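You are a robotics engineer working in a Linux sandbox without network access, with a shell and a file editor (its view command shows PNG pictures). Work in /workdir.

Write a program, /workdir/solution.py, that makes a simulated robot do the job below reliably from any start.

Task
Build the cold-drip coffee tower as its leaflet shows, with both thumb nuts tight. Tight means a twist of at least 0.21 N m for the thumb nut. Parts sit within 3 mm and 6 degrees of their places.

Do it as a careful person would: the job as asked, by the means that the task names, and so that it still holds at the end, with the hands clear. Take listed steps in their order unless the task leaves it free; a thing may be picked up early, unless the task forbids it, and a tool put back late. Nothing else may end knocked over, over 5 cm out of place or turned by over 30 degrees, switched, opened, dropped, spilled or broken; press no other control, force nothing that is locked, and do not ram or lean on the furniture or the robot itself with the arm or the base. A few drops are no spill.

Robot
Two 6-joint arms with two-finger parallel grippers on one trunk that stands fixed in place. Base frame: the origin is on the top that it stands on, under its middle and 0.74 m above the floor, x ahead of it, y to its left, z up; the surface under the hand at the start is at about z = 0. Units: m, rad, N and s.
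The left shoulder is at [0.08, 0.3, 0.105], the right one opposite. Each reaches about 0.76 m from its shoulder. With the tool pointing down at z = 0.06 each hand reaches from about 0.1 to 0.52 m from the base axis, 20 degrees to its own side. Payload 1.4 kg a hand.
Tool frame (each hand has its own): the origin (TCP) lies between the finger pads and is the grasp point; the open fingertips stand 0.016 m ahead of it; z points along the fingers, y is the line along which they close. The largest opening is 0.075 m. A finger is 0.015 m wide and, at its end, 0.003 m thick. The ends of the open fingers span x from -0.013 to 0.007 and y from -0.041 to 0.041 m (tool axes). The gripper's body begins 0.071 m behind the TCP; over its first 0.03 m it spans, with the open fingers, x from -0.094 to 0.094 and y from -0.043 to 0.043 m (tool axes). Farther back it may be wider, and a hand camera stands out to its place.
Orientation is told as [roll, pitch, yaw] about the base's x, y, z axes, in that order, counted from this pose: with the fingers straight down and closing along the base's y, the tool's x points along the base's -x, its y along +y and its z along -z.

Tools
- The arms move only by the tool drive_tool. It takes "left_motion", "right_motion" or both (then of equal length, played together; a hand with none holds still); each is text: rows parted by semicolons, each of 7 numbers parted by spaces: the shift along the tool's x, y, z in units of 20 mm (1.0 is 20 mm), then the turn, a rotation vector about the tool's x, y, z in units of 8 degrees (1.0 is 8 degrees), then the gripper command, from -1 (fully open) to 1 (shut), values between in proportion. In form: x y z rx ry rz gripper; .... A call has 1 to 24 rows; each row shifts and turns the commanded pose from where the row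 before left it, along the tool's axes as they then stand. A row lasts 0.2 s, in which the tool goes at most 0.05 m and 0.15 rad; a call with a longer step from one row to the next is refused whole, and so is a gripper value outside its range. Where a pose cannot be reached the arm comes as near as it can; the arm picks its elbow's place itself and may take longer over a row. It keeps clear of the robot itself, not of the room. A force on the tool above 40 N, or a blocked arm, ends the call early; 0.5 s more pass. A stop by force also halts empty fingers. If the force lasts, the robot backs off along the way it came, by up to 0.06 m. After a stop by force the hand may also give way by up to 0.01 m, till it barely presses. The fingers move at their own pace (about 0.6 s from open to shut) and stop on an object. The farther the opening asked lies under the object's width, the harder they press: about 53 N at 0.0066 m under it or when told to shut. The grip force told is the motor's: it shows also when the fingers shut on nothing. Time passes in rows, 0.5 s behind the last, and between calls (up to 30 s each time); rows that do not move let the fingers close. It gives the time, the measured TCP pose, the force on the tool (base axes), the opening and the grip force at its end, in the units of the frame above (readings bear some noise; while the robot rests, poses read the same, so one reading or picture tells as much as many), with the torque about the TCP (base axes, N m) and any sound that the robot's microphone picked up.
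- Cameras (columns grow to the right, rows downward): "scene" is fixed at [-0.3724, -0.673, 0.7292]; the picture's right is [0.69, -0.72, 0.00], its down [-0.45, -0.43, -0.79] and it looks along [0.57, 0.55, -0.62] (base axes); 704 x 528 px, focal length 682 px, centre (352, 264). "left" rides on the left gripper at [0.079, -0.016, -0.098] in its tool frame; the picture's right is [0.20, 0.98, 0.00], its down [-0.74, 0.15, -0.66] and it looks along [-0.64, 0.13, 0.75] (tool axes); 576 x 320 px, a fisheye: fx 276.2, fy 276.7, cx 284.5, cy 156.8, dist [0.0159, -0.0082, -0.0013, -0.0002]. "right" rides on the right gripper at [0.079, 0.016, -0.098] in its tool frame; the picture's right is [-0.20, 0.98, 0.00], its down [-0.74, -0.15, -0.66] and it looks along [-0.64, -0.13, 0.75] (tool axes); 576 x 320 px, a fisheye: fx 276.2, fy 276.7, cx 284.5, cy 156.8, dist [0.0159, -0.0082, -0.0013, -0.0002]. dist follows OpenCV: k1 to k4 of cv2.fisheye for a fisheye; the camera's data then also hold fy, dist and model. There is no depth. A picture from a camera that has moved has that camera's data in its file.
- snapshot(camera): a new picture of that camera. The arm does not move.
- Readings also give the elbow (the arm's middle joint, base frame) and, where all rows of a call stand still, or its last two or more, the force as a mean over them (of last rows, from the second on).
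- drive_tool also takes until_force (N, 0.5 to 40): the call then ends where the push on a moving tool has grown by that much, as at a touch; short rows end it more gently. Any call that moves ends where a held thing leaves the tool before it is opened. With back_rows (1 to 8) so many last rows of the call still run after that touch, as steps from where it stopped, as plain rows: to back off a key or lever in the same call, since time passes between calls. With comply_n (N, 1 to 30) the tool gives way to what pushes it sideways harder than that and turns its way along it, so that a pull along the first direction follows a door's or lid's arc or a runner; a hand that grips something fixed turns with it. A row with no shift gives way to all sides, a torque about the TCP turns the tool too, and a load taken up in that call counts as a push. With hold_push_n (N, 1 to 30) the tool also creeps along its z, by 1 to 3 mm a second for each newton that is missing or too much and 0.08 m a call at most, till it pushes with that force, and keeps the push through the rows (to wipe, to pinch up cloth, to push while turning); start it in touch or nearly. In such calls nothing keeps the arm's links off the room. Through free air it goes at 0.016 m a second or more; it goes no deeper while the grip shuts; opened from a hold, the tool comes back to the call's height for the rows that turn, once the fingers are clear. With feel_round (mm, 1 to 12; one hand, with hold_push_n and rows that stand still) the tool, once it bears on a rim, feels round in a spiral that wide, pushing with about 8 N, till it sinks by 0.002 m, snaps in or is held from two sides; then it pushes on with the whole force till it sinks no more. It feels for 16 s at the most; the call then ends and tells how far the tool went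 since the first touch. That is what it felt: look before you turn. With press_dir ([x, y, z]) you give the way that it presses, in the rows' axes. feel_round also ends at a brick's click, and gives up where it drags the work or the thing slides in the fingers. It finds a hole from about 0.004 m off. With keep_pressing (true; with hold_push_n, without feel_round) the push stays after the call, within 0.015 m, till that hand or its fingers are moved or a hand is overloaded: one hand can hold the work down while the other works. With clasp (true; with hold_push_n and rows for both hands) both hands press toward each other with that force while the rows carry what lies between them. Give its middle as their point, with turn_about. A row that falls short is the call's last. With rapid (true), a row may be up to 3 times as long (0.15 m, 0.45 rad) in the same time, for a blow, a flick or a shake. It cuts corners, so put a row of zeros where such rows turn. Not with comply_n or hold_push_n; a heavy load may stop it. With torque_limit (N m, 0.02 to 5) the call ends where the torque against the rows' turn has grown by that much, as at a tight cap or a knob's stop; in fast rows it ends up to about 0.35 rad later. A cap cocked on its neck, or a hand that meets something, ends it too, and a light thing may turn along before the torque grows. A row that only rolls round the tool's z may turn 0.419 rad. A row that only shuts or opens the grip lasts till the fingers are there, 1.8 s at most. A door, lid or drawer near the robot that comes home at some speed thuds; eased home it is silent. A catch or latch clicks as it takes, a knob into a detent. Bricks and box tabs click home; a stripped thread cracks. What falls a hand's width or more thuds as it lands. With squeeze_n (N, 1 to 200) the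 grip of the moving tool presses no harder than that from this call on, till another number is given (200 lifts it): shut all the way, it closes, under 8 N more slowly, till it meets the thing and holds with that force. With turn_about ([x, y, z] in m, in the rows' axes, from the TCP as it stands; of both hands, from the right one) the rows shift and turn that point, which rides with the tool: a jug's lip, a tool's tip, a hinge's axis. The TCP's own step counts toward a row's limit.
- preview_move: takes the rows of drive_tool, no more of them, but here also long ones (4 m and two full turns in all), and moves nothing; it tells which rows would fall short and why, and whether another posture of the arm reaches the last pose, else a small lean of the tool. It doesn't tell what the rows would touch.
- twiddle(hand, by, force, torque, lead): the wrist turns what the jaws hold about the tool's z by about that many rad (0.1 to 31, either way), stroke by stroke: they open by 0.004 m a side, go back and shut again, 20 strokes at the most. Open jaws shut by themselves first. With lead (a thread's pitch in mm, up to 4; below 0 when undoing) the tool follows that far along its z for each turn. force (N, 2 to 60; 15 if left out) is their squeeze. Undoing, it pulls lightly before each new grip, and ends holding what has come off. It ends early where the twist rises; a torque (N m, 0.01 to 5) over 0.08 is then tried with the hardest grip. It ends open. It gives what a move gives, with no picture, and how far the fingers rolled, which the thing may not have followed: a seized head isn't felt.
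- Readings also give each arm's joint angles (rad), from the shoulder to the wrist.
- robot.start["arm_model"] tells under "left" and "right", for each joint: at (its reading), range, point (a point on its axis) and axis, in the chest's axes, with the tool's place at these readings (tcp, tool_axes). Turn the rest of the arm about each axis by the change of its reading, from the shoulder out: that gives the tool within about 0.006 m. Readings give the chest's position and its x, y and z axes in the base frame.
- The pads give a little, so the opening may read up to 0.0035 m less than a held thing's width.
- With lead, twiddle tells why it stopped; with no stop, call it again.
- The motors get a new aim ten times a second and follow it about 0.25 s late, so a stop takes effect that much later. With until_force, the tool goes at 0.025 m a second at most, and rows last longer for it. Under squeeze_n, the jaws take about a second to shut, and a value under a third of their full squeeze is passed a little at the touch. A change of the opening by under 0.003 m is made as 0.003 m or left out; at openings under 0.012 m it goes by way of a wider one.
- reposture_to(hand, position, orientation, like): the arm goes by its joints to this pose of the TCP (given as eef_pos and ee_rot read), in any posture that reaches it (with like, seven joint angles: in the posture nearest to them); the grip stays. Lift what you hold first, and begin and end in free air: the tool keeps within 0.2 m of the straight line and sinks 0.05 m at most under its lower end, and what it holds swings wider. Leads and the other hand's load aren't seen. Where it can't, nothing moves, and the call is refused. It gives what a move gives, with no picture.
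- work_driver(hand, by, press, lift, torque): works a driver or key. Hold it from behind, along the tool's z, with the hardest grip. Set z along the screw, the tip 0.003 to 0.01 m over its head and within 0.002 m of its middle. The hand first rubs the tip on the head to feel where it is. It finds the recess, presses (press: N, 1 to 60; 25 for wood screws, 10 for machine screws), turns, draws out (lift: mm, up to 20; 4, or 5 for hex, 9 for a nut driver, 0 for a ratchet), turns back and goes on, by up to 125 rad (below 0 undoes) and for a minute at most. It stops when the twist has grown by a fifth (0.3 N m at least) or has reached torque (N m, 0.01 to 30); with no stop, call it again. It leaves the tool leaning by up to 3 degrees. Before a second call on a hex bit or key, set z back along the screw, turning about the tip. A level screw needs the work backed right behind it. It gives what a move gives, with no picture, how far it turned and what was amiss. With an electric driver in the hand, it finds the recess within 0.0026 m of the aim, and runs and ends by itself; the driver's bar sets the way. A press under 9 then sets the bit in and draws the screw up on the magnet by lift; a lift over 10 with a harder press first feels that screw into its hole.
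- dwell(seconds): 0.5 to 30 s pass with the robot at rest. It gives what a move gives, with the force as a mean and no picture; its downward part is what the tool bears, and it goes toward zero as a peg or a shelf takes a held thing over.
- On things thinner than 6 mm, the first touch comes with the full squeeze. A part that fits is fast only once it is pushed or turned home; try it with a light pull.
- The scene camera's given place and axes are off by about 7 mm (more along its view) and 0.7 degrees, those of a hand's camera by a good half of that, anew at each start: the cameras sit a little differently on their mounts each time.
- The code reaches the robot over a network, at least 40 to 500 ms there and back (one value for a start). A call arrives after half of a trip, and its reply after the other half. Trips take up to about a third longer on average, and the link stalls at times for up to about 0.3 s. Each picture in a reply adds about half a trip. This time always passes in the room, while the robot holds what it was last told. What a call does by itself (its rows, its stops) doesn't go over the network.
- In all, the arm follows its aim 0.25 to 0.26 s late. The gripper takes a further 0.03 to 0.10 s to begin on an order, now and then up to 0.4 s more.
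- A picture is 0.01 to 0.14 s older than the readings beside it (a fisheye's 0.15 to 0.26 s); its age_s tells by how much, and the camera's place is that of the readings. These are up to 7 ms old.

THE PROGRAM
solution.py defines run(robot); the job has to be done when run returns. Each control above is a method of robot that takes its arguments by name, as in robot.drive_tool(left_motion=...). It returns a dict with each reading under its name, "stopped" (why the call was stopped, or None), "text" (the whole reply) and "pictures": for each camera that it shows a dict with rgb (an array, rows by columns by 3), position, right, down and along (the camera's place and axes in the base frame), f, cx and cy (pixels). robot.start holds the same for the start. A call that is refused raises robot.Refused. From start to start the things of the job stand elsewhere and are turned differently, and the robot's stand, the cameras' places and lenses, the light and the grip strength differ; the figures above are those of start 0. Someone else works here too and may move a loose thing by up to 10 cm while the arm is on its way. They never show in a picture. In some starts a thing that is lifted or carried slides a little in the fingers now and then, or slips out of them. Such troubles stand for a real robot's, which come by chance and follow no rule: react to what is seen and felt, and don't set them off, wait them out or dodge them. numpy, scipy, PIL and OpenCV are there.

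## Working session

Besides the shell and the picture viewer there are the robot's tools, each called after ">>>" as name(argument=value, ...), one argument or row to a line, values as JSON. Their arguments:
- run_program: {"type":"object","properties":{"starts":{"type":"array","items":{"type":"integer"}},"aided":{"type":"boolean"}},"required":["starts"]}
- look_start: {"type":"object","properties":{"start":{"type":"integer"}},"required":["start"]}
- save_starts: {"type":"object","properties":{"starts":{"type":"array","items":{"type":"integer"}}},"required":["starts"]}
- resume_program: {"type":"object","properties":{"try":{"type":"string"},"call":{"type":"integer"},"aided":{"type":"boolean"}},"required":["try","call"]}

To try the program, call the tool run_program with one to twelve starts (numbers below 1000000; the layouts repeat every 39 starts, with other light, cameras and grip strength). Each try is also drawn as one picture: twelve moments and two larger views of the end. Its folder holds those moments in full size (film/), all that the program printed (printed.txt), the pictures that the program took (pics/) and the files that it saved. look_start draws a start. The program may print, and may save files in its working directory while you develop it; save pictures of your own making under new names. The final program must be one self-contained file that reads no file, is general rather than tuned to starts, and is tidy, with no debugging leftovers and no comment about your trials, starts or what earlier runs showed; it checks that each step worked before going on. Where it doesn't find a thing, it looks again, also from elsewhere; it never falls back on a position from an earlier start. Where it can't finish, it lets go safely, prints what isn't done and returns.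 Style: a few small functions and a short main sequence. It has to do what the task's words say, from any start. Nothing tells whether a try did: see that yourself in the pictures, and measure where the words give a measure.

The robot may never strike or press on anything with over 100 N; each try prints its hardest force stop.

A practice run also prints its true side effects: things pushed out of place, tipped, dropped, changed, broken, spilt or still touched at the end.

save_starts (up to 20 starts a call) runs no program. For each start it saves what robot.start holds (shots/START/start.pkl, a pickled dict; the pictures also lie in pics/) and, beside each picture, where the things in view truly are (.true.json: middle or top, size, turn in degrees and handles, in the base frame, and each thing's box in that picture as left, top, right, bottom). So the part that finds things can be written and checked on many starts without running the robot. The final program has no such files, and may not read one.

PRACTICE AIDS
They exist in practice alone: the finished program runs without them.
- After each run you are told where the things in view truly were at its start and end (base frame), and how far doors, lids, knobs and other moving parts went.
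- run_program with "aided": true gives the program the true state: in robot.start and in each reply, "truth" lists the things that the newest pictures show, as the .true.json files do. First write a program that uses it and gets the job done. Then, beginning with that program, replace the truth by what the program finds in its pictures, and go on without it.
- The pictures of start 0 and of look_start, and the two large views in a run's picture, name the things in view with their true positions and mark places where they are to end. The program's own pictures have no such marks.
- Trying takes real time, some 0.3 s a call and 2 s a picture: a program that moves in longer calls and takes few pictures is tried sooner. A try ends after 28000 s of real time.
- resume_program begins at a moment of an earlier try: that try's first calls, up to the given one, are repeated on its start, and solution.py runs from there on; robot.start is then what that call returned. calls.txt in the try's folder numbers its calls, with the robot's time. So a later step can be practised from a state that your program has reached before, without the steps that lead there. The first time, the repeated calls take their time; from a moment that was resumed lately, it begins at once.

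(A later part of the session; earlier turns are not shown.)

>>> run_program(
  starts=[35,0,12,3,5,11,1,9,2,17,22],
  aided=true,
)

```text
start 35: the program ran to its end; ended at 3182 s after 1535 calls; force stops 0; side effects: none; picture: runs/016_start35/film.png
truly, at the start (base frame, m): tower base middle [0.294, -0.113, 0.12], turned -90.0 degrees; coffee carafe middle [0.402, 0.022, 0.043], turned 79.0 degrees; spacer tube middle [0.228, -0.283, 0.05], turned -90.0 degrees; spacer tube middle [0.293, -0.283, 0.05], turned -90.0 degrees; spacer tube middle [0.228, -0.343, 0.05], turned -90.0 degrees; spacer tube middle [0.293, -0.343, 0.05], turned -90.0 degrees; tower shelf middle [0.216, 0.147, 0.015], turned -90.0 degrees; tower shelf middle [0.316, 0.146, 0.015], turned -90.0 degrees; grounds cylinder middle [0.267, 0.288, 0.037], turned 97.0 degrees; coffee strainer middle [0.427, 0.209, 0.033], turned -171.0 degrees; water flask middle [0.418, -0.441, 0.05], turned 109.0 degrees; flask lid middle [0.482, -0.248, 0.025], turned 88.0 degrees; thumb nut middle [0.173, -0.167, 0.017], turned 170.0 degrees; thumb nut middle [0.415, -0.166, 0.017], turned 152.0 degrees; blue work board middle [0.329, -0.114, 0.016], turned -90.0 degrees; coffee tower leaflet middle [0.603, 0.17, 0.133], turned -90.0 degrees
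truly, at the end (base frame, m): tower base middle [0.272, -0.118, 0.12], turned -97.0 degrees; coffee carafe middle [0.272, -0.119, 0.069], turned -173.0 degrees; spacer tube middle [0.262, -0.193, 0.076], turned -74.0 degrees; spacer tube middle [0.263, -0.193, 0.166], turned -99.0 degrees; spacer tube middle [0.282, -0.043, 0.166], turned -7.0 degrees; spacer tube middle [0.281, -0.043, 0.076], turned -161.0 degrees; tower shelf middle [0.272, -0.118, 0.121], turned -98.0 degrees; tower shelf middle [0.272, -0.118, 0.211], turned -98.0 degrees; grounds cylinder middle [0.272, -0.12, 0.137], turned -31.0 degrees; coffee strainer middle [0.273, -0.12, 0.153], turned 122.0 degrees; water flask middle [0.271, -0.119, 0.234], turned -161.0 degrees; flask lid middle [0.271, -0.119, 0.281], turned 139.0 degrees; thumb nut middle [0.281, -0.044, 0.223], turned -55.0 degrees; thumb nut middle [0.262, -0.193, 0.223], turned 28.0 degrees
Setback at the shelf: a pose was out of reach.
Setback at the nut: the nut is not between the fingers.
Setback at the nut: stopped in row 1 (right hand): the held thing left the tool; the commanded pose is now the measured one.
Setback at the nut: a pose was out of reach.
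Setback at the nut: a pose was out of reach.
Setback at the nut: a pose was out of reach.
Setback at the nut: a pose is out of reach.
Setback at the nut: the nut is not where it was.
Setback at the nut: a pose was out of reach.
Setback at the nut: a pose was out of reach.
Setback at the nut: a pose was out of reach.
Setback at the nut: a pose was out of reach.
Setback at the nut: the nut does not sit right.
Setback at the flask: the base is not where it was.
The tower is built.

start 0: the program ran to its end; ended at 3644 s after 1728 calls; force stops 0; side effects: none; picture: runs/016_start0/film.png
truly, at the start (base frame, m): tower base middle [0.348, -0.119, 0.12], turned -98.0 degrees; coffee carafe middle [0.433, 0.224, 0.043], turned 56.0 degrees; spacer tube middle [0.223, -0.311, 0.05], turned -90.0 degrees; spacer tube middle [0.288, -0.311, 0.05], turned -90.0 degrees; spacer tube middle [0.223, -0.371, 0.05], turned -90.0 degrees; spacer tube middle [0.288, -0.371, 0.05], turned -90.0 degrees; tower shelf middle [0.161, 0.088, 0.015], turned 65.0 degrees; tower shelf middle [0.305, 0.119, 0.015], turned -90.0 degrees; grounds cylinder middle [0.19, -0.133, 0.037], turned 173.0 degrees; coffee strainer middle [0.245, 0.249, 0.033], turned 80.0 degrees; water flask middle [0.475, -0.162, 0.05], turned -31.0 degrees; flask lid middle [0.367, -0.435, 0.025], turned -104.0 degrees; thumb nut middle [0.165, -0.503, 0.017], turned -111.0 degrees; thumb nut middle [0.393, -0.266, 0.017], turned 155.0 degrees; blue work board middle [0.322, -0.141, 0.016], turned -90.0 degrees; coffee tower leaflet middle [0.603, 0.17, 0.133], turned -90.0 degrees
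truly, at the end (base frame, m): tower base middle [0.334, -0.118, 0.12], turned -111.0 degrees; coffee carafe middle [0.333, -0.117, 0.069], turned -83.0 degrees; spacer tube middle [0.361, -0.048, 0.076], turned -129.0 degrees; spacer tube middle [0.307, -0.188, 0.076], turned -134.0 degrees; spacer tube middle [0.307, -0.188, 0.166], turned -13.0 degrees; spacer tube middle [0.361, -0.048, 0.166], turned -15.0 degrees; tower shelf middle [0.334, -0.118, 0.211], turned 69.0 degrees; tower shelf middle [0.334, -0.118, 0.121], turned -110.0 degrees; grounds cylinder middle [0.334, -0.118, 0.137], turned -117.0 degrees; coffee strainer middle [0.334, -0.119, 0.153], turned 59.0 degrees; water flask middle [0.333, -0.118, 0.234], turned -84.0 degrees; flask lid middle [0.333, -0.119, 0.281], turned -57.0 degrees; thumb nut middle [0.36, -0.048, 0.223], turned -15.0 degrees; thumb nut middle [0.308, -0.188, 0.223], turned 57.0 degrees
Setback at the carafe: stopped in row 6 (left hand): the held thing left the tool; the commanded pose is now the measured one.
Setback at the tube: a pose was out of reach.
Setback at the nut: the nut is not where it was.
Setback at the nut: the nut is not where it was.
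Setback at the nut: the nut is not where it was.
Setback at the nut: the nut is not where it was.
Setback at the nut: the nut is not where it was.
Setback at the nut: the nut is not where it was.
Setback at the nut: a pose was out of reach.
Setback at the nut: the nut does not get tight.
Not done: strainer.

start 12: the program ran to its end; ended at 2317 s after 1161 calls; force stops 0; side effects: none; picture: runs/016_start12/film.png
truly, at the start (base frame, m): tower base middle [0.3, -0.01, 0.12], turned -90.0 degrees; coffee carafe middle [0.453, 0.055, 0.043], turned -75.0 degrees; spacer tube middle [0.235, -0.18, 0.05], turned -90.0 degrees; spacer tube middle [0.3, -0.18, 0.05], turned -90.0 degrees; spacer tube middle [0.235, -0.24, 0.05], turned -90.0 degrees; spacer tube middle [0.3, -0.24, 0.05], turned -90.0 degrees; tower shelf middle [0.164, -0.05, 0.014], turned -78.0 degrees; tower shelf middle [0.228, 0.29, 0.015], turned -47.0 degrees; grounds cylinder middle [0.44, 0.316, 0.037], turned -112.0 degrees; coffee strainer middle [0.453, 0.403, 0.033], turned -23.0 degrees; water flask middle [0.419, -0.048, 0.05], turned -88.0 degrees; flask lid middle [0.231, -0.313, 0.025], turned -166.0 degrees; thumb nut middle [0.39, -0.369, 0.017], turned -97.0 degrees; thumb nut middle [0.341, -0.226, 0.017], turned -113.0 degrees; coffee tower leaflet middle [0.603, 0.27, 0.133], turned -90.0 degrees; blue work board middle [0.335, -0.01, 0.016], turned -90.0 degrees
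truly, at the end (base frame, m): tower base middle [0.3, -0.008, 0.12], turned -91.0 degrees; coffee carafe middle [0.3, -0.009, 0.069], turned -24.0 degrees; spacer tube middle [0.299, -0.084, 0.076], turned -72.0 degrees; spacer tube middle [0.301, 0.066, 0.166], turned -111.0 degrees; spacer tube middle [0.301, 0.066, 0.076], turned -128.0 degrees; spacer tube middle [0.299, -0.083, 0.166], turned -83.0 degrees; tower shelf middle [0.3, -0.008, 0.211], turned -91.0 degrees; tower shelf middle [0.3, -0.008, 0.121], turned -91.0 degrees; grounds cylinder middle [0.299, -0.007, 0.137], turned -136.0 degrees; coffee strainer middle [0.298, -0.007, 0.153], turned -101.0 degrees; water flask middle [0.3, -0.009, 0.234], turned -25.0 degrees; flask lid middle [0.3, -0.01, 0.281], turned -61.0 degrees; thumb nut middle [0.301, 0.067, 0.223], turned -91.0 degrees; thumb nut middle [0.299, -0.083, 0.223], turned 173.0 degrees
Setback at the carafe: the shelf is not where it was.
Setback at the carafe: the shelf is not where it was.
Setback at the tube: no clear way for the left arm.
The tower is built.

start 3: the program ran to its end; ended at 2023 s after 1092 calls; force stops 0; side effects: none; picture: runs/016_start3/film.png
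truly, at the start (base frame, m): tower base middle [0.3, 0.19, 0.12], turned -90.0 degrees; coffee carafe middle [0.194, 0.16, 0.043], turned -68.0 degrees; spacer tube middle [0.235, 0.02, 0.05], turned -90.0 degrees; spacer tube middle [0.3, 0.02, 0.05], turned -90.0 degrees; spacer tube middle [0.235, -0.04, 0.05], turned -90.0 degrees; spacer tube middle [0.3, -0.04, 0.05], turned -90.0 degrees; tower shelf middle [0.159, 0.513, 0.013], turned 124.0 degrees; tower shelf middle [0.32, 0.45, 0.015], turned -90.0 degrees; grounds cylinder middle [0.46, 0.296, 0.037], turned 8.0 degrees; coffee strainer middle [0.37, 0.636, 0.029], turned -115.0 degrees; water flask middle [0.431, 0.167, 0.05], turned 88.0 degrees; flask lid middle [0.359, -0.134, 0.025], turned 100.0 degrees; thumb nut middle [0.357, -0.199, 0.017], turned -103.0 degrees; thumb nut middle [0.195, 0.022, 0.017], turned -112.0 degrees; blue work board middle [0.335, 0.19, 0.016], turned -90.0 degrees; coffee tower leaflet middle [0.603, 0.47, 0.133], turned -90.0 degrees
truly, at the end (base frame, m): tower base middle [0.344, 0.163, 0.12], turned -82.0 degrees; coffee carafe middle [0.343, 0.164, 0.069], turned 111.0 degrees; spacer tube middle [0.334, 0.237, 0.076], turned -32.0 degrees; spacer tube middle [0.355, 0.089, 0.166], turned -94.0 degrees; spacer tube middle [0.355, 0.089, 0.076], turned -81.0 degrees; spacer tube middle [0.334, 0.237, 0.166], turned -98.0 degrees; tower shelf middle [0.344, 0.163, 0.211], turned -82.0 degrees; tower shelf middle [0.344, 0.163, 0.121], turned -81.0 degrees; grounds cylinder middle [0.343, 0.162, 0.137], turned -17.0 degrees; coffee strainer middle [0.342, 0.161, 0.153], turned 118.0 degrees; water flask middle [0.485, 0.152, 0.039], turned 73.0 degrees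; flask lid middle [0.359, -0.134, 0.025], turned 100.0 degrees; thumb nut middle [0.355, 0.089, 0.225], turned 174.0 degrees; thumb nut middle [0.333, 0.238, 0.223], turned -98.0 degrees
Setback at the shelf: the shelf is not where it was.
Setback at the shelf: the shelf is not where it was.
Setback at the shelf: the shelf is not where it was.
Setback at the shelf: the shelf is not where it was.
Setback at the nut: row 1 steps farther than a row can; nothing moved.
Setback at the nut: the nut is not between the fingers.
Setback at the nut: row 1 steps farther than a row can; nothing moved.
Setback at the nut: stopped in row 2 (right hand): the held thing left the tool; the commanded pose is now the measured one.
Setback at the nut: row 1 steps farther than a row can; nothing moved.
Setback at the nut: the nut is not between the fingers.
Setback at the nut: a pose was out of reach.
Setback at the nut: row 1 steps farther than a row can; nothing moved.
Giving up: too many setbacks at the nut.
Not done: nut, flask, lid.

start 5: the program ran to its end; ended at 2578 s after 1357 calls; force stops 0; side effects: none; picture: runs/016_start5/film.png
truly, at the start (base frame, m): tower base middle [0.25, -0.06, 0.12], turned -90.0 degrees; coffee carafe middle [0.375, 0.021, 0.043], turned 41.0 degrees; spacer tube middle [0.185, -0.23, 0.05], turned -90.0 degrees; spacer tube middle [0.25, -0.23, 0.05], turned -90.0 degrees; spacer tube middle [0.185, -0.29, 0.05], turned -90.0 degrees; spacer tube middle [0.25, -0.29, 0.05], turned -90.0 degrees; tower shelf middle [0.116, -0.012, 0.014], turned 100.0 degrees; tower shelf middle [0.27, 0.2, 0.015], turned -90.0 degrees; grounds cylinder middle [0.37, 0.21, 0.037], turned -90.0 degrees; coffee strainer middle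 [0.125, 0.159, 0.033], turned 176.0 degrees; water flask middle [0.459, -0.335, 0.04], turned -98.0 degrees; flask lid middle [0.355, -0.405, 0.025], turned 82.0 degrees; thumb nut middle [0.289, -0.216, 0.017], turned -174.0 degrees; thumb nut middle [0.197, -0.413, 0.017], turned 35.0 degrees; coffee tower leaflet middle [0.553, 0.22, 0.133], turned -90.0 degrees; blue work board middle [0.285, -0.06, 0.016], turned -90.0 degrees
truly, at the end (base frame, m): tower base middle [0.25, -0.058, 0.12], turned -91.0 degrees; coffee carafe middle [0.251, -0.056, 0.069], turned 141.0 degrees; spacer tube middle [0.248, -0.133, 0.076], turned -65.0 degrees; spacer tube middle [0.248, -0.132, 0.166], turned -129.0 degrees; spacer tube middle [0.252, 0.017, 0.076], turned -77.0 degrees; spacer tube middle [0.253, 0.017, 0.166], turned 10.0 degrees; tower shelf middle [0.25, -0.057, 0.211], turned 88.0 degrees; tower shelf middle [0.25, -0.058, 0.121], turned -92.0 degrees; grounds cylinder middle [0.251, -0.057, 0.137], turned 133.0 degrees; coffee strainer middle [0.251, -0.055, 0.153], turned 110.0 degrees; water flask middle [0.25, -0.057, 0.234], turned -99.0 degrees; flask lid middle [0.249, -0.058, 0.281], turned 154.0 degrees; thumb nut middle [0.248, -0.133, 0.223], turned 109.0 degrees; thumb nut middle [0.252, 0.017, 0.223], turned 28.0 degrees
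Setback at the carafe: the shelf is not where it was.
Setback at the nut: the nut slid in the fingers.
Setback at the nut: the nut does not get tight.
The tower is built.

start 11: the program ran to its end; ended at 1939 s after 1159 calls; force stops 0; side effects: none; picture: runs/016_start11/film.png
truly, at the start (base frame, m): tower base middle [0.228, 0.108, 0.12], turned -82.0 degrees; coffee carafe middle [0.494, 0.066, 0.04], turned -134.0 degrees; spacer tube middle [0.213, -0.068, 0.05], turned -91.0 degrees; spacer tube middle [0.278, -0.069, 0.05], turned -91.0 degrees; spacer tube middle [0.212, -0.128, 0.05], turned -91.0 degrees; spacer tube middle [0.277, -0.129, 0.05], turned -91.0 degrees; tower shelf middle [0.174, 0.433, 0.015], turned -102.0 degrees; tower shelf middle [0.314, 0.395, 0.015], turned 85.0 degrees; grounds cylinder middle [0.448, 0.284, 0.037], turned -5.0 degrees; coffee strainer middle [0.339, 0.202, 0.033], turned 11.0 degrees; water flask middle [0.393, -0.09, 0.051], turned -91.0 degrees; flask lid middle [0.445, -0.184, 0.025], turned 161.0 degrees; thumb nut middle [0.164, -0.076, 0.017], turned -80.0 degrees; thumb nut middle [0.335, -0.068, 0.017], turned -13.0 degrees; coffee tower leaflet middle [0.603, 0.37, 0.133], turned -90.0 degrees; blue work board middle [0.316, 0.101, 0.016], turned -91.0 degrees
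truly, at the end (base frame, m): tower base middle [0.18, 0.111, 0.12], turned -54.0 degrees; coffee carafe middle [0.179, 0.111, 0.069], turned -94.0 degrees; spacer tube middle [0.136, 0.172, 0.166], turned -71.0 degrees; spacer tube middle [0.224, 0.051, 0.076], turned 50.0 degrees; spacer tube middle [0.224, 0.05, 0.166], turned -163.0 degrees; spacer tube middle [0.135, 0.173, 0.076], turned -115.0 degrees; tower shelf middle [0.179, 0.112, 0.211], turned 126.0 degrees; tower shelf middle [0.179, 0.111, 0.121], turned 126.0 degrees; grounds cylinder middle [0.181, 0.112, 0.137], turned -14.0 degrees; coffee strainer middle [0.183, 0.112, 0.153], turned 19.0 degrees; water flask middle [0.181, 0.112, 0.234], turned -43.0 degrees; flask lid middle [0.18, 0.113, 0.281], turned -129.0 degrees; thumb nut middle [0.224, 0.051, 0.223], turned -37.0 degrees; thumb nut middle [0.135, 0.172, 0.223], turned -44.0 degrees
Setback at the carafe: a pose was out of reach.
Setback at the tube: a pose was out of reach.
Setback at the tube: a pose was out of reach.
Setback at the tube: a pose was out of reach.
Setback at the tube: a pose was out of reach.
Setback at the tube: a pose was out of reach.
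Setback at the nut: a pose was out of reach.
Setback at the nut: the nut is not between the fingers.
Setback at the nut: the nut is not between the fingers.
The tower is built.

start 1: the program ran to its end; ended at 367 s after 182 calls; force stops 0; side effects: none; picture: runs/016_start1/film.png
truly, at the start (base frame, m): tower base middle [0.236, 0.207, 0.12], turned -12.0 degrees; coffee carafe middle [0.426, 0.106, 0.043], turned 12.0 degrees; spacer tube middle [0.22, 0.015, 0.05], turned -90.0 degrees; spacer tube middle [0.285, 0.014, 0.05], turned -90.0 degrees; spacer tube middle [0.22, -0.045, 0.05], turned -90.0 degrees; spacer tube middle [0.285, -0.046, 0.05], turned -90.0 degrees; tower shelf middle [0.165, 0.534, 0.015], turned 84.0 degrees; tower shelf middle [0.338, 0.457, 0.015], turned 178.0 degrees; grounds cylinder middle [0.188, 0.358, 0.037], turned 56.0 degrees; coffee strainer middle [0.448, 0.571, 0.033], turned -158.0 degrees; water flask middle [0.168, -0.101, 0.05], turned 0.0 degrees; flask lid middle [0.431, -0.068, 0.025], turned 57.0 degrees; thumb nut middle [0.331, -0.158, 0.017], turned -107.0 degrees; thumb nut middle [0.237, -0.101, 0.017], turned 131.0 degrees; blue work board middle [0.321, 0.184, 0.016], turned -90.0 degrees; coffee tower leaflet middle [0.603, 0.47, 0.133], turned -90.0 degrees
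truly, at the end (base frame, m): tower base middle [0.236, 0.207, 0.12], turned -12.0 degrees; coffee carafe middle [0.235, 0.207, 0.069], turned 34.0 degrees; spacer tube middle [0.22, 0.015, 0.05], turned -90.0 degrees; spacer tube middle [0.285, 0.014, 0.05], turned -90.0 degrees; spacer tube middle [0.22, -0.045, 0.05], turned -90.0 degrees; spacer tube middle [0.18, 0.128, 0.05], turned -120.0 degrees; tower shelf middle [0.165, 0.534, 0.015], turned 84.0 degrees; tower shelf middle [0.338, 0.457, 0.015], turned 178.0 degrees; coffee strainer middle [0.448, 0.571, 0.033], turned -158.0 degrees; water flask middle [0.168, -0.101, 0.05], turned 0.0 degrees; flask lid middle [0.431, -0.068, 0.025], turned 57.0 degrees; thumb nut middle [0.331, -0.158, 0.017], turned -107.0 degrees; thumb nut middle [0.237, -0.101, 0.017], turned 131.0 degrees
Setback at the carafe: the carafe is not where it was.
Setback at the tube: a pose was out of reach.
Setback at the tube: a pose was out of reach.
Setback at the tube: a pose was out of reach.
Setback at the tube: a pose was out of reach.
Setback at the tube: a pose was out of reach.
Setback at the tube: a pose was out of reach.
Setback at the tube: a pose was out of reach.
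Setback at the tube: a pose was out of reach.
Giving up: too many setbacks at the tube.
Not done: tube, tube, shelf, grounds, strainer, tube, tube, shelf, nut, nut, flask, lid.

start 9: the program ran to its end; ended at 2879 s after 1478 calls; force stops 0; side effects: none; picture: runs/016_start9/film.png
truly, at the start (base frame, m): tower base middle [0.3, 0.19, 0.12], turned -90.0 degrees; coffee carafe middle [0.444, 0.551, 0.043], turned -61.0 degrees; spacer tube middle [0.235, 0.02, 0.05], turned -90.0 degrees; spacer tube middle [0.3, 0.02, 0.05], turned -90.0 degrees; spacer tube middle [0.235, -0.04, 0.05], turned -90.0 degrees; spacer tube middle [0.3, -0.04, 0.05], turned -90.0 degrees; tower shelf middle [0.162, 0.479, 0.014], turned -138.0 degrees; tower shelf middle [0.32, 0.45, 0.015], turned -90.0 degrees; grounds cylinder middle [0.413, 0.408, 0.037], turned -96.0 degrees; coffee strainer middle [0.434, 0.3, 0.033], turned 17.0 degrees; water flask middle [0.173, 0.22, 0.05], turned -89.0 degrees; flask lid middle [0.421, 0.123, 0.025], turned 59.0 degrees; thumb nut middle [0.187, 0.086, 0.017], turned -66.0 degrees; thumb nut middle [0.507, -0.146, 0.012], turned 39.0 degrees; blue work board middle [0.335, 0.19, 0.016], turned -90.0 degrees; coffee tower leaflet middle [0.603, 0.47, 0.133], turned -90.0 degrees
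truly, at the end (base frame, m): tower base middle [0.289, 0.203, 0.12], turned -105.0 degrees; coffee carafe middle [0.288, 0.203, 0.069], turned 13.0 degrees; spacer tube middle [0.309, 0.276, 0.076], turned -139.0 degrees; spacer tube middle [0.309, 0.275, 0.166], turned -80.0 degrees; spacer tube middle [0.269, 0.131, 0.076], turned -85.0 degrees; spacer tube middle [0.269, 0.131, 0.166], turned -98.0 degrees; tower shelf middle [0.289, 0.203, 0.211], turned 74.0 degrees; tower shelf middle [0.289, 0.203, 0.121], turned -106.0 degrees; grounds cylinder middle [0.289, 0.203, 0.137], turned -132.0 degrees; coffee strainer middle [0.288, 0.204, 0.153], turned -39.0 degrees; water flask middle [0.289, 0.203, 0.234], turned -110.0 degrees; flask lid middle [0.289, 0.203, 0.281], turned 127.0 degrees; thumb nut middle [0.309, 0.275, 0.223], turned -134.0 degrees; thumb nut middle [0.27, 0.131, 0.223], turned -14.0 degrees
Setback at the tube: a pose was out of reach.
Setback at the tube: a pose was out of reach.
Setback at the tube: a pose was out of reach.
Setback at the nut: the nut does not get tight.
Setback at the flask: a pose was out of reach.
Setback at the flask: a pose was out of reach.
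The left arm stays where it is: no clear way for the left arm.
The tower is built.

start 2: the program ran to its end; ended at 1641 s after 895 calls; force stops 0; side effects: none; picture: runs/016_start2/film.png
truly, at the start (base frame, m): tower base middle [0.258, -0.079, 0.12], turned 57.0 degrees; coffee carafe middle [0.454, -0.044, 0.043], turned -154.0 degrees; spacer tube middle [0.235, -0.28, 0.05], turned -90.0 degrees; spacer tube middle [0.3, -0.28, 0.05], turned -90.0 degrees; spacer tube middle [0.235, -0.34, 0.05], turned -90.0 degrees; spacer tube middle [0.3, -0.34, 0.05], turned -90.0 degrees; tower shelf middle [0.175, 0.185, 0.015], turned 96.0 degrees; tower shelf middle [0.32, 0.15, 0.015], turned -90.0 degrees; grounds cylinder middle [0.437, 0.091, 0.037], turned -176.0 degrees; coffee strainer middle [0.41, 0.308, 0.033], turned 46.0 degrees; water flask middle [0.307, -0.227, 0.039], turned -112.0 degrees; flask lid middle [0.248, -0.479, 0.025], turned 84.0 degrees; thumb nut middle [0.437, -0.13, 0.017], turned 27.0 degrees; thumb nut middle [0.426, -0.487, 0.017], turned 6.0 degrees; blue work board middle [0.335, -0.11, 0.016], turned -90.0 degrees; coffee tower leaflet middle [0.603, 0.17, 0.133], turned -90.0 degrees
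truly, at the end (base frame, m): tower base middle [0.259, -0.079, 0.12], turned 57.0 degrees; coffee carafe middle [0.259, -0.078, 0.069], turned 71.0 degrees; spacer tube middle [0.3, -0.016, 0.076], turned -70.0 degrees; spacer tube middle [0.217, -0.142, 0.076], turned -146.0 degrees; spacer tube middle [0.218, -0.142, 0.166], turned -76.0 degrees; spacer tube middle [0.299, -0.015, 0.166], turned -47.0 degrees; tower shelf middle [0.258, -0.079, 0.121], turned 57.0 degrees; tower shelf middle [0.258, -0.078, 0.211], turned -123.0 degrees; grounds cylinder middle [0.258, -0.079, 0.137], turned -176.0 degrees; coffee strainer middle [0.257, -0.079, 0.153], turned 32.0 degrees; water flask middle [0.307, -0.227, 0.039], turned -112.0 degrees; flask lid middle [0.248, -0.479, 0.025], turned 84.0 degrees; thumb nut middle [0.335, 0.284, 0.023], turned -144.0 degrees; thumb nut middle [0.299, -0.016, 0.223], turned 39.0 degrees
Setback at the carafe: the grounds is not where it was.
Setback at the carafe: a pose was out of reach.
Setback at the carafe: a pose was out of reach.
Setback at the carafe: a pose was out of reach.
Setback at the carafe: a pose was out of reach.
Setback at the carafe: a pose was out of reach.
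Setback at the carafe: a pose was out of reach.
Setback at the tube: a pose was out of reach.
Setback at the tube: a pose was out of reach.
Setback at the tube: a pose was out of reach.
Setback at the tube: a pose was out of reach.
Setback at the tube: a pose was out of reach.
Setback at the tube: a pose was out of reach.
Setback at the tube: a pose was out of reach.
Setback at the tube: a pose was out of reach.
Setback at the tube: a pose was out of reach.
Setback at the nut: stopped in row 7 (left hand): the held thing left the tool; the commanded pose is now the measured one.
Setback at the nut: stopped in row 7 (left hand): the held thing left the tool; the commanded pose is now the measured one.
Setback at the nut: the nut did not go in.
Setback at the nut: no way to take the nut.
Setback at the nut: no way to take the nut.
Setback at the nut: no way to take the nut.
Setback at the nut: no way to take the nut.
Giving up: too many setbacks at the nut.
Not done: nut, flask, lid.

start 17: the program ran to its end; ended at 2459 s after 1228 calls; force stops 0; side effects: none; picture: runs/016_start17/film.png
truly, at the start (base frame, m): tower base middle [0.207, -0.05, 0.12], turned 35.0 degrees; coffee carafe middle [0.418, 0.176, 0.043], turned -173.0 degrees; spacer tube middle [0.235, -0.18, 0.05], turned -90.0 degrees; spacer tube middle [0.3, -0.18, 0.05], turned -90.0 degrees; spacer tube middle [0.235, -0.24, 0.05], turned -90.0 degrees; spacer tube middle [0.3, -0.24, 0.05], turned -90.0 degrees; tower shelf middle [0.28, 0.395, 0.015], turned 1.0 degrees; tower shelf middle [0.276, 0.196, 0.015], turned -83.0 degrees; grounds cylinder middle [0.113, 0.105, 0.025], turned -91.0 degrees; coffee strainer middle [0.402, 0.291, 0.033], turned 26.0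 degrees; water flask middle [0.441, -0.036, 0.05], turned 156.0 degrees; flask lid middle [0.491, -0.146, 0.025], turned -17.0 degrees; thumb nut middle [0.184, -0.221, 0.017], turned 2.0 degrees; thumb nut middle [0.446, -0.323, 0.017], turned 9.0 degrees; coffee tower leaflet middle [0.603, 0.27, 0.133], turned -90.0 degrees; blue work board middle [0.335, -0.01, 0.016], turned -90.0 degrees
truly, at the end (base frame, m): tower base middle [0.198, -0.033, 0.118], turned 25.0 degrees; coffee carafe middle [0.199, -0.033, 0.067], turned 130.0 degrees; spacer tube middle [0.264, -0.001, 0.167], turned -127.0 degrees; spacer tube middle [0.132, -0.065, 0.072], turned -99.0 degrees; spacer tube middle [0.128, -0.065, 0.161], turned -103.0 degrees; spacer tube middle [0.268, -0.001, 0.077], turned -62.0 degrees; tower shelf middle [0.198, -0.033, 0.119], turned -155.0 degrees; tower shelf middle [0.194, -0.033, 0.209], turned -155.0 degrees; grounds cylinder middle [0.195, -0.033, 0.135], turned -116.0 degrees; coffee strainer middle [0.194, -0.032, 0.151], turned -48.0 degrees; water flask middle [0.193, -0.034, 0.232], turned -168.0 degrees; flask lid middle [0.19, -0.034, 0.279], turned -10.0 degrees; thumb nut middle [0.262, -0.002, 0.223], turned 24.0 degrees; thumb nut middle [0.126, -0.065, 0.218], turned 70.0 degrees
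Setback at the tube: no clear way for the left arm.
Setback at the grounds: a pose was out of reach.
Setback at the grounds: a pose was out of reach.
Setback at the grounds: a pose was out of reach.
Setback at the grounds: a pose was out of reach.
Setback at the grounds: a pose was out of reach.
Setback at the grounds: a pose was out of reach.
Setback at the nut: the nut does not get tight.
Setback at the nut: the nut does not sit right.
Not done: flask.

start 22: the program ran to its end; ended at 5522 s after 3208 calls; force stops 0; side effects: none; picture: runs/016_start22/film.png
truly, at the start (base frame, m): tower base middle [0.153, 0.072, 0.116], turned 76.0 degrees; coffee carafe middle [0.38, 0.534, 0.04], turned 104.0 degrees; spacer tube middle [0.235, -0.08, 0.05], turned -90.0 degrees; spacer tube middle [0.3, -0.08, 0.05], turned -90.0 degrees; spacer tube middle [0.235, -0.14, 0.05], turned -90.0 degrees; spacer tube middle [0.3, -0.14, 0.05], turned -90.0 degrees; tower shelf middle [0.162, 0.431, 0.014], turned 154.0 degrees; tower shelf middle [0.32, 0.35, 0.015], turned -90.0 degrees; grounds cylinder middle [0.336, 0.189, 0.037], turned -22.0 degrees; coffee strainer middle [0.442, 0.184, 0.033], turned -119.0 degrees; water flask middle [0.488, 0.09, 0.05], turned 164.0 degrees; flask lid middle [0.407, -0.177, 0.025], turned 11.0 degrees; thumb nut middle [0.417, -0.255, 0.017], turned 172.0 degrees; thumb nut middle [0.249, -0.208, 0.017], turned -5.0 degrees; coffee tower leaflet middle [0.603, 0.37, 0.133], turned -90.0 degrees; blue work board middle [0.335, 0.09, 0.016], turned -90.0 degrees
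truly, at the end (base frame, m): tower base middle [0.135, 0.075, 0.115], turned 78.0 degrees; coffee carafe middle [0.139, 0.075, 0.064], turned -13.0 degrees; spacer tube middle [0.124, 0.001, 0.071], turned -99.0 degrees; spacer tube middle [0.114, 0.003, 0.16], turned -73.0 degrees; spacer tube middle [0.145, 0.149, 0.161], turned -108.0 degrees; spacer tube middle [0.155, 0.148, 0.072], turned -63.0 degrees; tower shelf middle [0.134, 0.075, 0.116], turned 78.0 degrees; tower shelf middle [0.124, 0.076, 0.206], turned -102.0 degrees; grounds cylinder middle [0.131, 0.076, 0.132], turned -69.0 degrees; coffee strainer middle [0.128, 0.076, 0.148], turned 129.0 degrees; water flask middle [0.489, 0.09, 0.05], turned 164.0 degrees; flask lid middle [0.408, -0.177, 0.025], turned 11.0 degrees; thumb nut middle [0.139, 0.15, 0.218], turned 135.0 degrees; thumb nut middle [0.108, 0.003, 0.217], turned -11.0 degrees
Setback at the grounds: the nut is not where it was.
Setback at the nut: the nut does not get tight.
Setback at the nut: a pose was out of reach.
Setback at the nut: a pose was out of reach.
Setback at the nut: the nut does not get tight.
Setback at the nut: the nut does not get tight.
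Setback at the nut: the nut does not get tight.
Setback at the nut: the nut does not get tight.
Setback at the nut: the nut does not get tight.
Giving up: too many setbacks at the nut.
Not done: nut, flask, lid.
```

```bash
cd /workdir; grep -h CHECKPOINT runs/016_start{12,22}/out.txt | sed -n '1p;16p;$p'; grep -h 'STROKE\|SWEEP\|# ' runs/016_start12/out.txt | sed 's/STROKE//; s/before: //; s/ r=[0-9]*//; s/np.True_/T/; s/np.False_/F/; s/False/F/; s/True/T/; s/,//g' | cut -c1-175 | awk 'NR<6 || NR>30' | head -64
```

```text
[44 t=58 r=584] CHECKPOINT 0 cpu 93 MB 340
[1140 t=2246 r=6851] CHECKPOINT 15 cpu 247 MB 401
[665 t=1312 r=4273] CHECKPOINT 12 cpu 186 MB 313
[576 t=1010]  SWEEP 107 right t 60
[588 t=1040]    106 (F) (False) z 212.72 w 0.0255 13.0 F [1.9 -4.8 -3.2] M [-0.06 0.09 0.08] nut [0.3 -0.085 0.23] 100.0 base [0.3 -0.01 0.12] -90.0 0
[594 t=1055]    106 (F) (False) z 212.42 w 0.0255 13.7 F [-0.5 -3.5 -0.6] M [-0.11 0.06 0.1] nut [0.3 -0.085 0.23] 12.0 base [0.3 -0.01 0.12] -90.0 0
[600 t=1070]    106 (F) (False) z 212.07 w 0.0255 12.7 F [1.7 -4.3 0.2] M [-0.04 0.12 0.12] nut [0.3 -0.085 0.229] -79.0 base [0.3 -0.01 0.12] -90.0 0
[606 t=1084]    106 (F) (False) z 211.66 w 0.0255 13.2 F [2.3 -3.9 0.4] M [0.0 0.06 0.13] nut [0.3 -0.085 0.229] -169.0 base [0.3 -0.01 0.12] -90.0 0
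[733 t=1434]    29 (T) (T) z 205.39 w 0.025 38.9 F [0.1 -0.9 -0.5] M [0.1 0.06 0.12] nut [0.299 -0.085 0.223] 180.0 base [0.3 -0.01 0.12] -90.0 0
[739 t=1448]    33 (F) (T) z 205.36 w 0.0253 39.9 F [4.2 -2.8 3.3] M [-0.1 0.1 0.55] nut [0.299 -0.085 0.223] 178.0 base [0.3 -0.01 0.12] -90.0 0
[746 t=1462]    # drive_tool ['stopped in row 22 (right hand): the torque grew by the amount asked; the commanded pose is now the measured one']
[748 t=1464]    32 (T) (T) z 205.34 w 0.025 39.6 F [0.8 -0.8 -0.6] M [-0.07 0.06 0.11] nut [0.299 -0.085 0.223] 177.0 base [0.299 -0.01 0.12] -90.0 0
[754 t=1478]    33 (F) (T) z 205.27 w 0.0253 31.1 F [4.1 -0.7 2.4] M [-0.09 0.05 0.47] nut [0.299 -0.085 0.223] 176.0 base [0.299 -0.01 0.12] -90.0 0
[760 t=1492]    33 (F) (T) z 205.24 w 0.025 39.1 F [3.9 -1.1 2.5] M [-0.05 -0.02 0.38] nut [0.299 -0.085 0.223] 175.0 base [0.299 -0.01 0.12] -91.0 0
[766 t=1506]    33 (F) (T) z 205.22 w 0.025 39.1 F [2.0 -2.3 1.8] M [0.06 0.04 0.38] nut [0.299 -0.085 0.223] 174.0 base [0.299 -0.01 0.12] -91.0 0
[773 t=1521]    34 (F) (T) z 205.21 w 0.025 39.5 F [4.0 -1.3 2.2] M [-0.05 0.1 0.25] nut [0.299 -0.085 0.223] 173.0 base [0.299 -0.01 0.12] -91.0 0
[778 t=1528]    # drive_tool ['stopped in row 4 (right hand): the torque grew by the amount asked; the commanded pose is now the measured one']
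[780 t=1530]    1 (T) (T) z 205.32 w 0.0265 39.8 F [-4.0 0.4 0.1] M [-0.05 0.04 -0.2] nut [0.299 -0.085 0.223] 173.0 base [0.299 -0.01 0.12] -91.0 0
[788 t=1545]    34 (F) (T) z 205.22 w 0.025 30.2 F [4.2 -0.8 2.5] M [-0.06 0.05 0.31] nut [0.298 -0.085 0.223] 173.0 base [0.299 -0.01 0.12] -91.0 0
[793 t=1552]    # drive_tool ['stopped in row 4 (right hand): the torque grew by the amount asked; the commanded pose is now the measured one']
[795 t=1554]    1 (T) (T) z 205.30 w 0.0265 39.9 F [-2.0 1.0 -0.7] M [-0.01 0.19 0.05] nut [0.298 -0.085 0.223] 173.0 base [0.299 -0.01 0.12] -91.0 0
[799 t=1559]    # drive_tool ['stopped in row 4 (right hand): the torque grew by the amount asked; the commanded pose is now the measured one']
[801 t=1560]    1 (T) (T) z 205.34 w 0.0265 39.7 F [-2.2 -0.4 0.2] M [0.07 0.2 0.12] nut [0.298 -0.085 0.223] 172.0 base [0.299 -0.01 0.12] -91.0 0
[837 t=1613]  SWEEP 111 left t 65
[850 t=1642]    112 (F) (False) z 212.77 w 0.0255 9.2 F [-5.1 -3.3 -3.5] M [0.08 0.03 0.09] nut [0.3 0.065 0.23] -165.0 base [0.299 -0.01 0.12] -91.0 0
[857 t=1658]    111 (F) (False) z 212.50 w 0.0255 12.7 F [-5.0 -4.2 -4.7] M [0.07 0.04 0.08] nut [0.3 0.065 0.23] 105.0 base [0.299 -0.01 0.12] -91.0 0
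[863 t=1672]    111 (F) (False) z 212.17 w 0.0255 11.7 F [-4.7 -3.2 0.1] M [0.09 0.03 0.1] nut [0.3 0.065 0.229] 16.0 base [0.299 -0.01 0.12] -91.0 0
[869 t=1687]    112 (F) (False) z 211.91 w 0.0265 9.7 F [-5.3 -3.8 0.6] M [0.06 -0.01 0.04] nut [0.3 0.065 0.229] -76.0 base [0.299 -0.01 0.12] -91.0 0
[874 t=1701]    112 (F) (False) z 211.64 w 0.027 11.8 F [-4.8 -5.5 0.0] M [0.07 0.03 0.07] nut [0.3 0.065 0.229] 179.0 base [0.299 -0.01 0.12] -91.0 0
[879 t=1715]    112 (F) (False) z 211.28 w 0.0255 12.1 F [-5.0 -4.2 0.7] M [0.07 0.05 0.12] nut [0.3 0.065 0.228] 60.0 base [0.299 -0.01 0.12] -91.0 0
[884 t=1729]    111 (F) (False) z 210.90 w 0.0255 10.2 F [-5.6 -2.7 0.8] M [0.1 0.01 0.07] nut [0.3 0.065 0.228] -31.0 base [0.299 -0.01 0.12] -91.0 0
[890 t=1744]    112 (F) (False) z 210.48 w 0.027 9.4 F [-5.0 -4.4 -0.1] M [0.03 -0.07 0.07] nut [0.3 0.065 0.228] -133.0 base [0.299 -0.01 0.12] -91.0 0
[895 t=1759]    112 (F) (False) z 210.14 w 0.0255 12.0 F [-4.9 -3.6 -4.9] M [0.13 0.04 0.08] nut [0.3 0.065 0.227] 107.0 base [0.299 -0.01 0.12] -91.0 0
[900 t=1772]    111 (F) (False) z 209.70 w 0.0255 12.3 F [-6.3 -3.8 0.1] M [0.09 0.05 0.1] nut [0.3 0.066 0.227] 15.0 base [0.299 -0.009 0.12] -91.0 0
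[905 t=1786]    111 (F) (False) z 209.43 w 0.0255 12.6 F [-5.1 -4.3 -3.8] M [0.09 0.07 0.07] nut [0.3 0.066 0.227] -76.0 base [0.299 -0.009 0.12] -91.0 0
[910 t=1799]    112 (F) (False) z 209.11 w 0.027 10.1 F [-5.6 -4.1 -3.8] M [0.06 -0.04 0.07] nut [0.3 0.066 0.226] -179.0 base [0.299 -0.009 0.12] -91.0 0
[915 t=1812]    112 (F) (False) z 208.72 w 0.0255 12.8 F [-5.0 -4.4 -2.8] M [0.12 -0.01 0.12] nut [0.3 0.066 0.226] 60.0 base [0.299 -0.009 0.12] -91.0 0
[920 t=1826]    112 (F) (False) z 208.36 w 0.0255 11.5 F [-6.0 -4.1 -0.2] M [0.1 0.08 0.09] nut [0.3 0.066 0.225] -31.0 base [0.299 -0.009 0.12] -91.0 0
[925 t=1841]    112 (F) (False) z 208.06 w 0.0255 12.1 F [-6.3 -3.8 0.1] M [0.08 -0.01 0.08] nut [0.3 0.066 0.225] -121.0 base [0.299 -0.009 0.12] -91.0 0
[930 t=1855]    112 (F) (False) z 207.76 w 0.0257 9.5 F [-5.5 -4.9 -0.3] M [0.02 0.0 0.06] nut [0.3 0.066 0.225] 149.0 base [0.299 -0.009 0.12] -91.0 0
[935 t=1869]    112 (F) (False) z 207.44 w 0.0255 11.7 F [-5.5 -4.7 -0.8] M [0.07 0.01 0.13] nut [0.3 0.066 0.225] 59.0 base [0.299 -0.009 0.12] -91.0 0
[940 t=1883]    112 (F) (False) z 207.10 w 0.027 12.0 F [-5.8 -4.7 -0.3] M [0.07 0.04 0.09] nut [0.3 0.066 0.224] -44.0 base [0.299 -0.009 0.12] -91.0 0
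[945 t=1899]    112 (F) (False) z 206.82 w 0.0255 12.0 F [-4.8 -3.8 -0.2] M [0.12 -0.02 0.12] nut [0.3 0.066 0.224] -165.0 base [0.299 -0.009 0.12] -91.0 0
[950 t=1913]    112 (F) (False) z 206.41 w 0.0255 10.7 F [-6.7 -5.4 -1.4] M [0.05 -0.04 0.07] nut [0.3 0.066 0.223] 105.0 base [0.299 -0.009 0.12] -91.0 0
[955 t=1926]    112 (F) (False) z 205.94 w 0.0255 12.4 F [-6.0 -3.8 0.9] M [0.1 0.03 0.08] nut [0.3 0.066 0.223] 15.0 base [0.299 -0.009 0.12] -91.0 0
[961 t=1942]    112 (F) (False) z 205.70 w 0.0267 17.5 F [-6.1 -4.0 0.1] M [0.11 -0.06 0.18] nut [0.3 0.066 0.223] -64.0 base [0.299 -0.009 0.12] -91.0 0
[967 t=1956]    # drive_tool ['stopped in row 16 (left hand): the torque grew by the amount asked; the commanded pose is now the measured one']
[969 t=1958]    22 (T) (T) z 205.67 w 0.025 32.7 F [-1.0 2.5 0.3] M [0.1 -0.01 0.02] nut [0.3 0.066 0.223] -75.0 base [0.299 -0.009 0.12] -91.0 0
[977 t=1974]    # drive_tool ['stopped in row 22 (left hand): the torque grew by the amount asked; the commanded pose is now the measured one']
[979 t=1976]    31 (T) (T) z 205.63 w 0.0253 38.1 F [-0.1 -0.1 0.3] M [0.06 -0.06 0.05] nut [0.3 0.066 0.223] -83.0 base [0.3 -0.009 0.12] -91.0 0
[987 t=1992]    # drive_tool ['stopped in row 23 (left hand): the torque grew by the amount asked; the commanded pose is now the measured one']
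[989 t=1994]    33 (T) (T) z 205.58 w 0.0253 32.4 F [-0.3 1.5 0.0] M [0.03 -0.06 0.04] nut [0.3 0.066 0.223] -84.0 base [0.3 -0.009 0.12] -91.0 0
[999 t=2012]    33 (F) (T) z 205.56 w 0.0253 32.2 F [-2.9 -4.1 2.7] M [-0.01 0.09 0.46] nut [0.301 0.066 0.223] -85.0 base [0.3 -0.009 0.12] -91.0 0
[1009 t=2029]    34 (F) (T) z 205.59 w 0.0253 29.9 F [-1.3 -5.0 2.5] M [0.08 0.07 0.33] nut [0.301 0.066 0.223] -85.0 base [0.3 -0.009 0.12] -91.0 0
[1015 t=2042]    34 (F) (T) z 205.57 w 0.025 30.2 F [-0.6 -2.7 2.5] M [0.0 0.03 0.29] nut [0.301 0.066 0.223] -86.0 base [0.3 -0.009 0.12] -91.0 0
[1021 t=2055]    34 (F) (T) z 205.54 w 0.0253 30.1 F [-0.2 -4.5 3.0] M [0.06 0.03 0.29] nut [0.301 0.066 0.223] -87.0 base [0.3 -0.009 0.12] -91.0 0
[1027 t=2068]    34 (F) (T) z 205.41 w 0.025 30.4 F [-0.9 -4.2 3.0] M [0.18 0.06 0.35] nut [0.301 0.066 0.223] -88.0 base [0.3 -0.008 0.12] -91.0 0
[1031 t=2074]    # drive_tool ['stopped in row 4 (left hand): the torque grew by the amount asked; the commanded pose is now the measured one']
[1033 t=2076]    2 (T) (T) z 205.48 w 0.0265 38.2 F [2.1 2.6 -0.6] M [0.25 0.07 -0.05] nut [0.301 0.066 0.223] -88.0 base [0.3 -0.008 0.12] -91.0 0
[1040 t=2091]    34 (F) (T) z 205.43 w 0.0253 31.7 F [-1.5 -2.6 1.8] M [-0.02 0.05 0.11] nut [0.301 0.067 0.223] -89.0 base [0.3 -0.008 0.12] -91.0 0
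[1046 t=2104]    34 (F) (T) z 205.39 w 0.0253 32.4 F [-1.2 -2.7 2.5] M [0.03 0.07 0.11] nut [0.301 0.067 0.223] -90.0 base [0.3 -0.008 0.12] -91.0 0
[1052 t=2117]    34 (F) (T) z 205.32 w 0.0255 36.4 F [0.0 -2.7 2.9] M [-0.11 0.05 0.02] nut [0.301 0.067 0.223] -90.0 base [0.3 -0.008 0.12] -91.0 0
[1056 t=2123]    # drive_tool ['stopped in row 4 (left hand): the torque grew by the amount asked; the commanded pose is now the measured one']
[1058 t=2125]    1 (T) (T) z 205.37 w 0.026 40.6 F [0.5 3.4 -0.5] M [0.13 0.03 -0.02] nut [0.301 0.067 0.223] -91.0 base [0.3 -0.008 0.12] -91.0 0
[1062 t=2130]    # drive_tool ['stopped in row 4 (left hand): the torque grew by the amount asked; the commanded pose is now the measured one']
[1064 t=2132]    1 (T) (T) z 205.47 w 0.026 39.8 F [1.9 3.6 -0.3] M [0.22 0.05 -0.03] nut [0.301 0.067 0.223] -91.0 base [0.3 -0.008 0.12] -91.0 0
```

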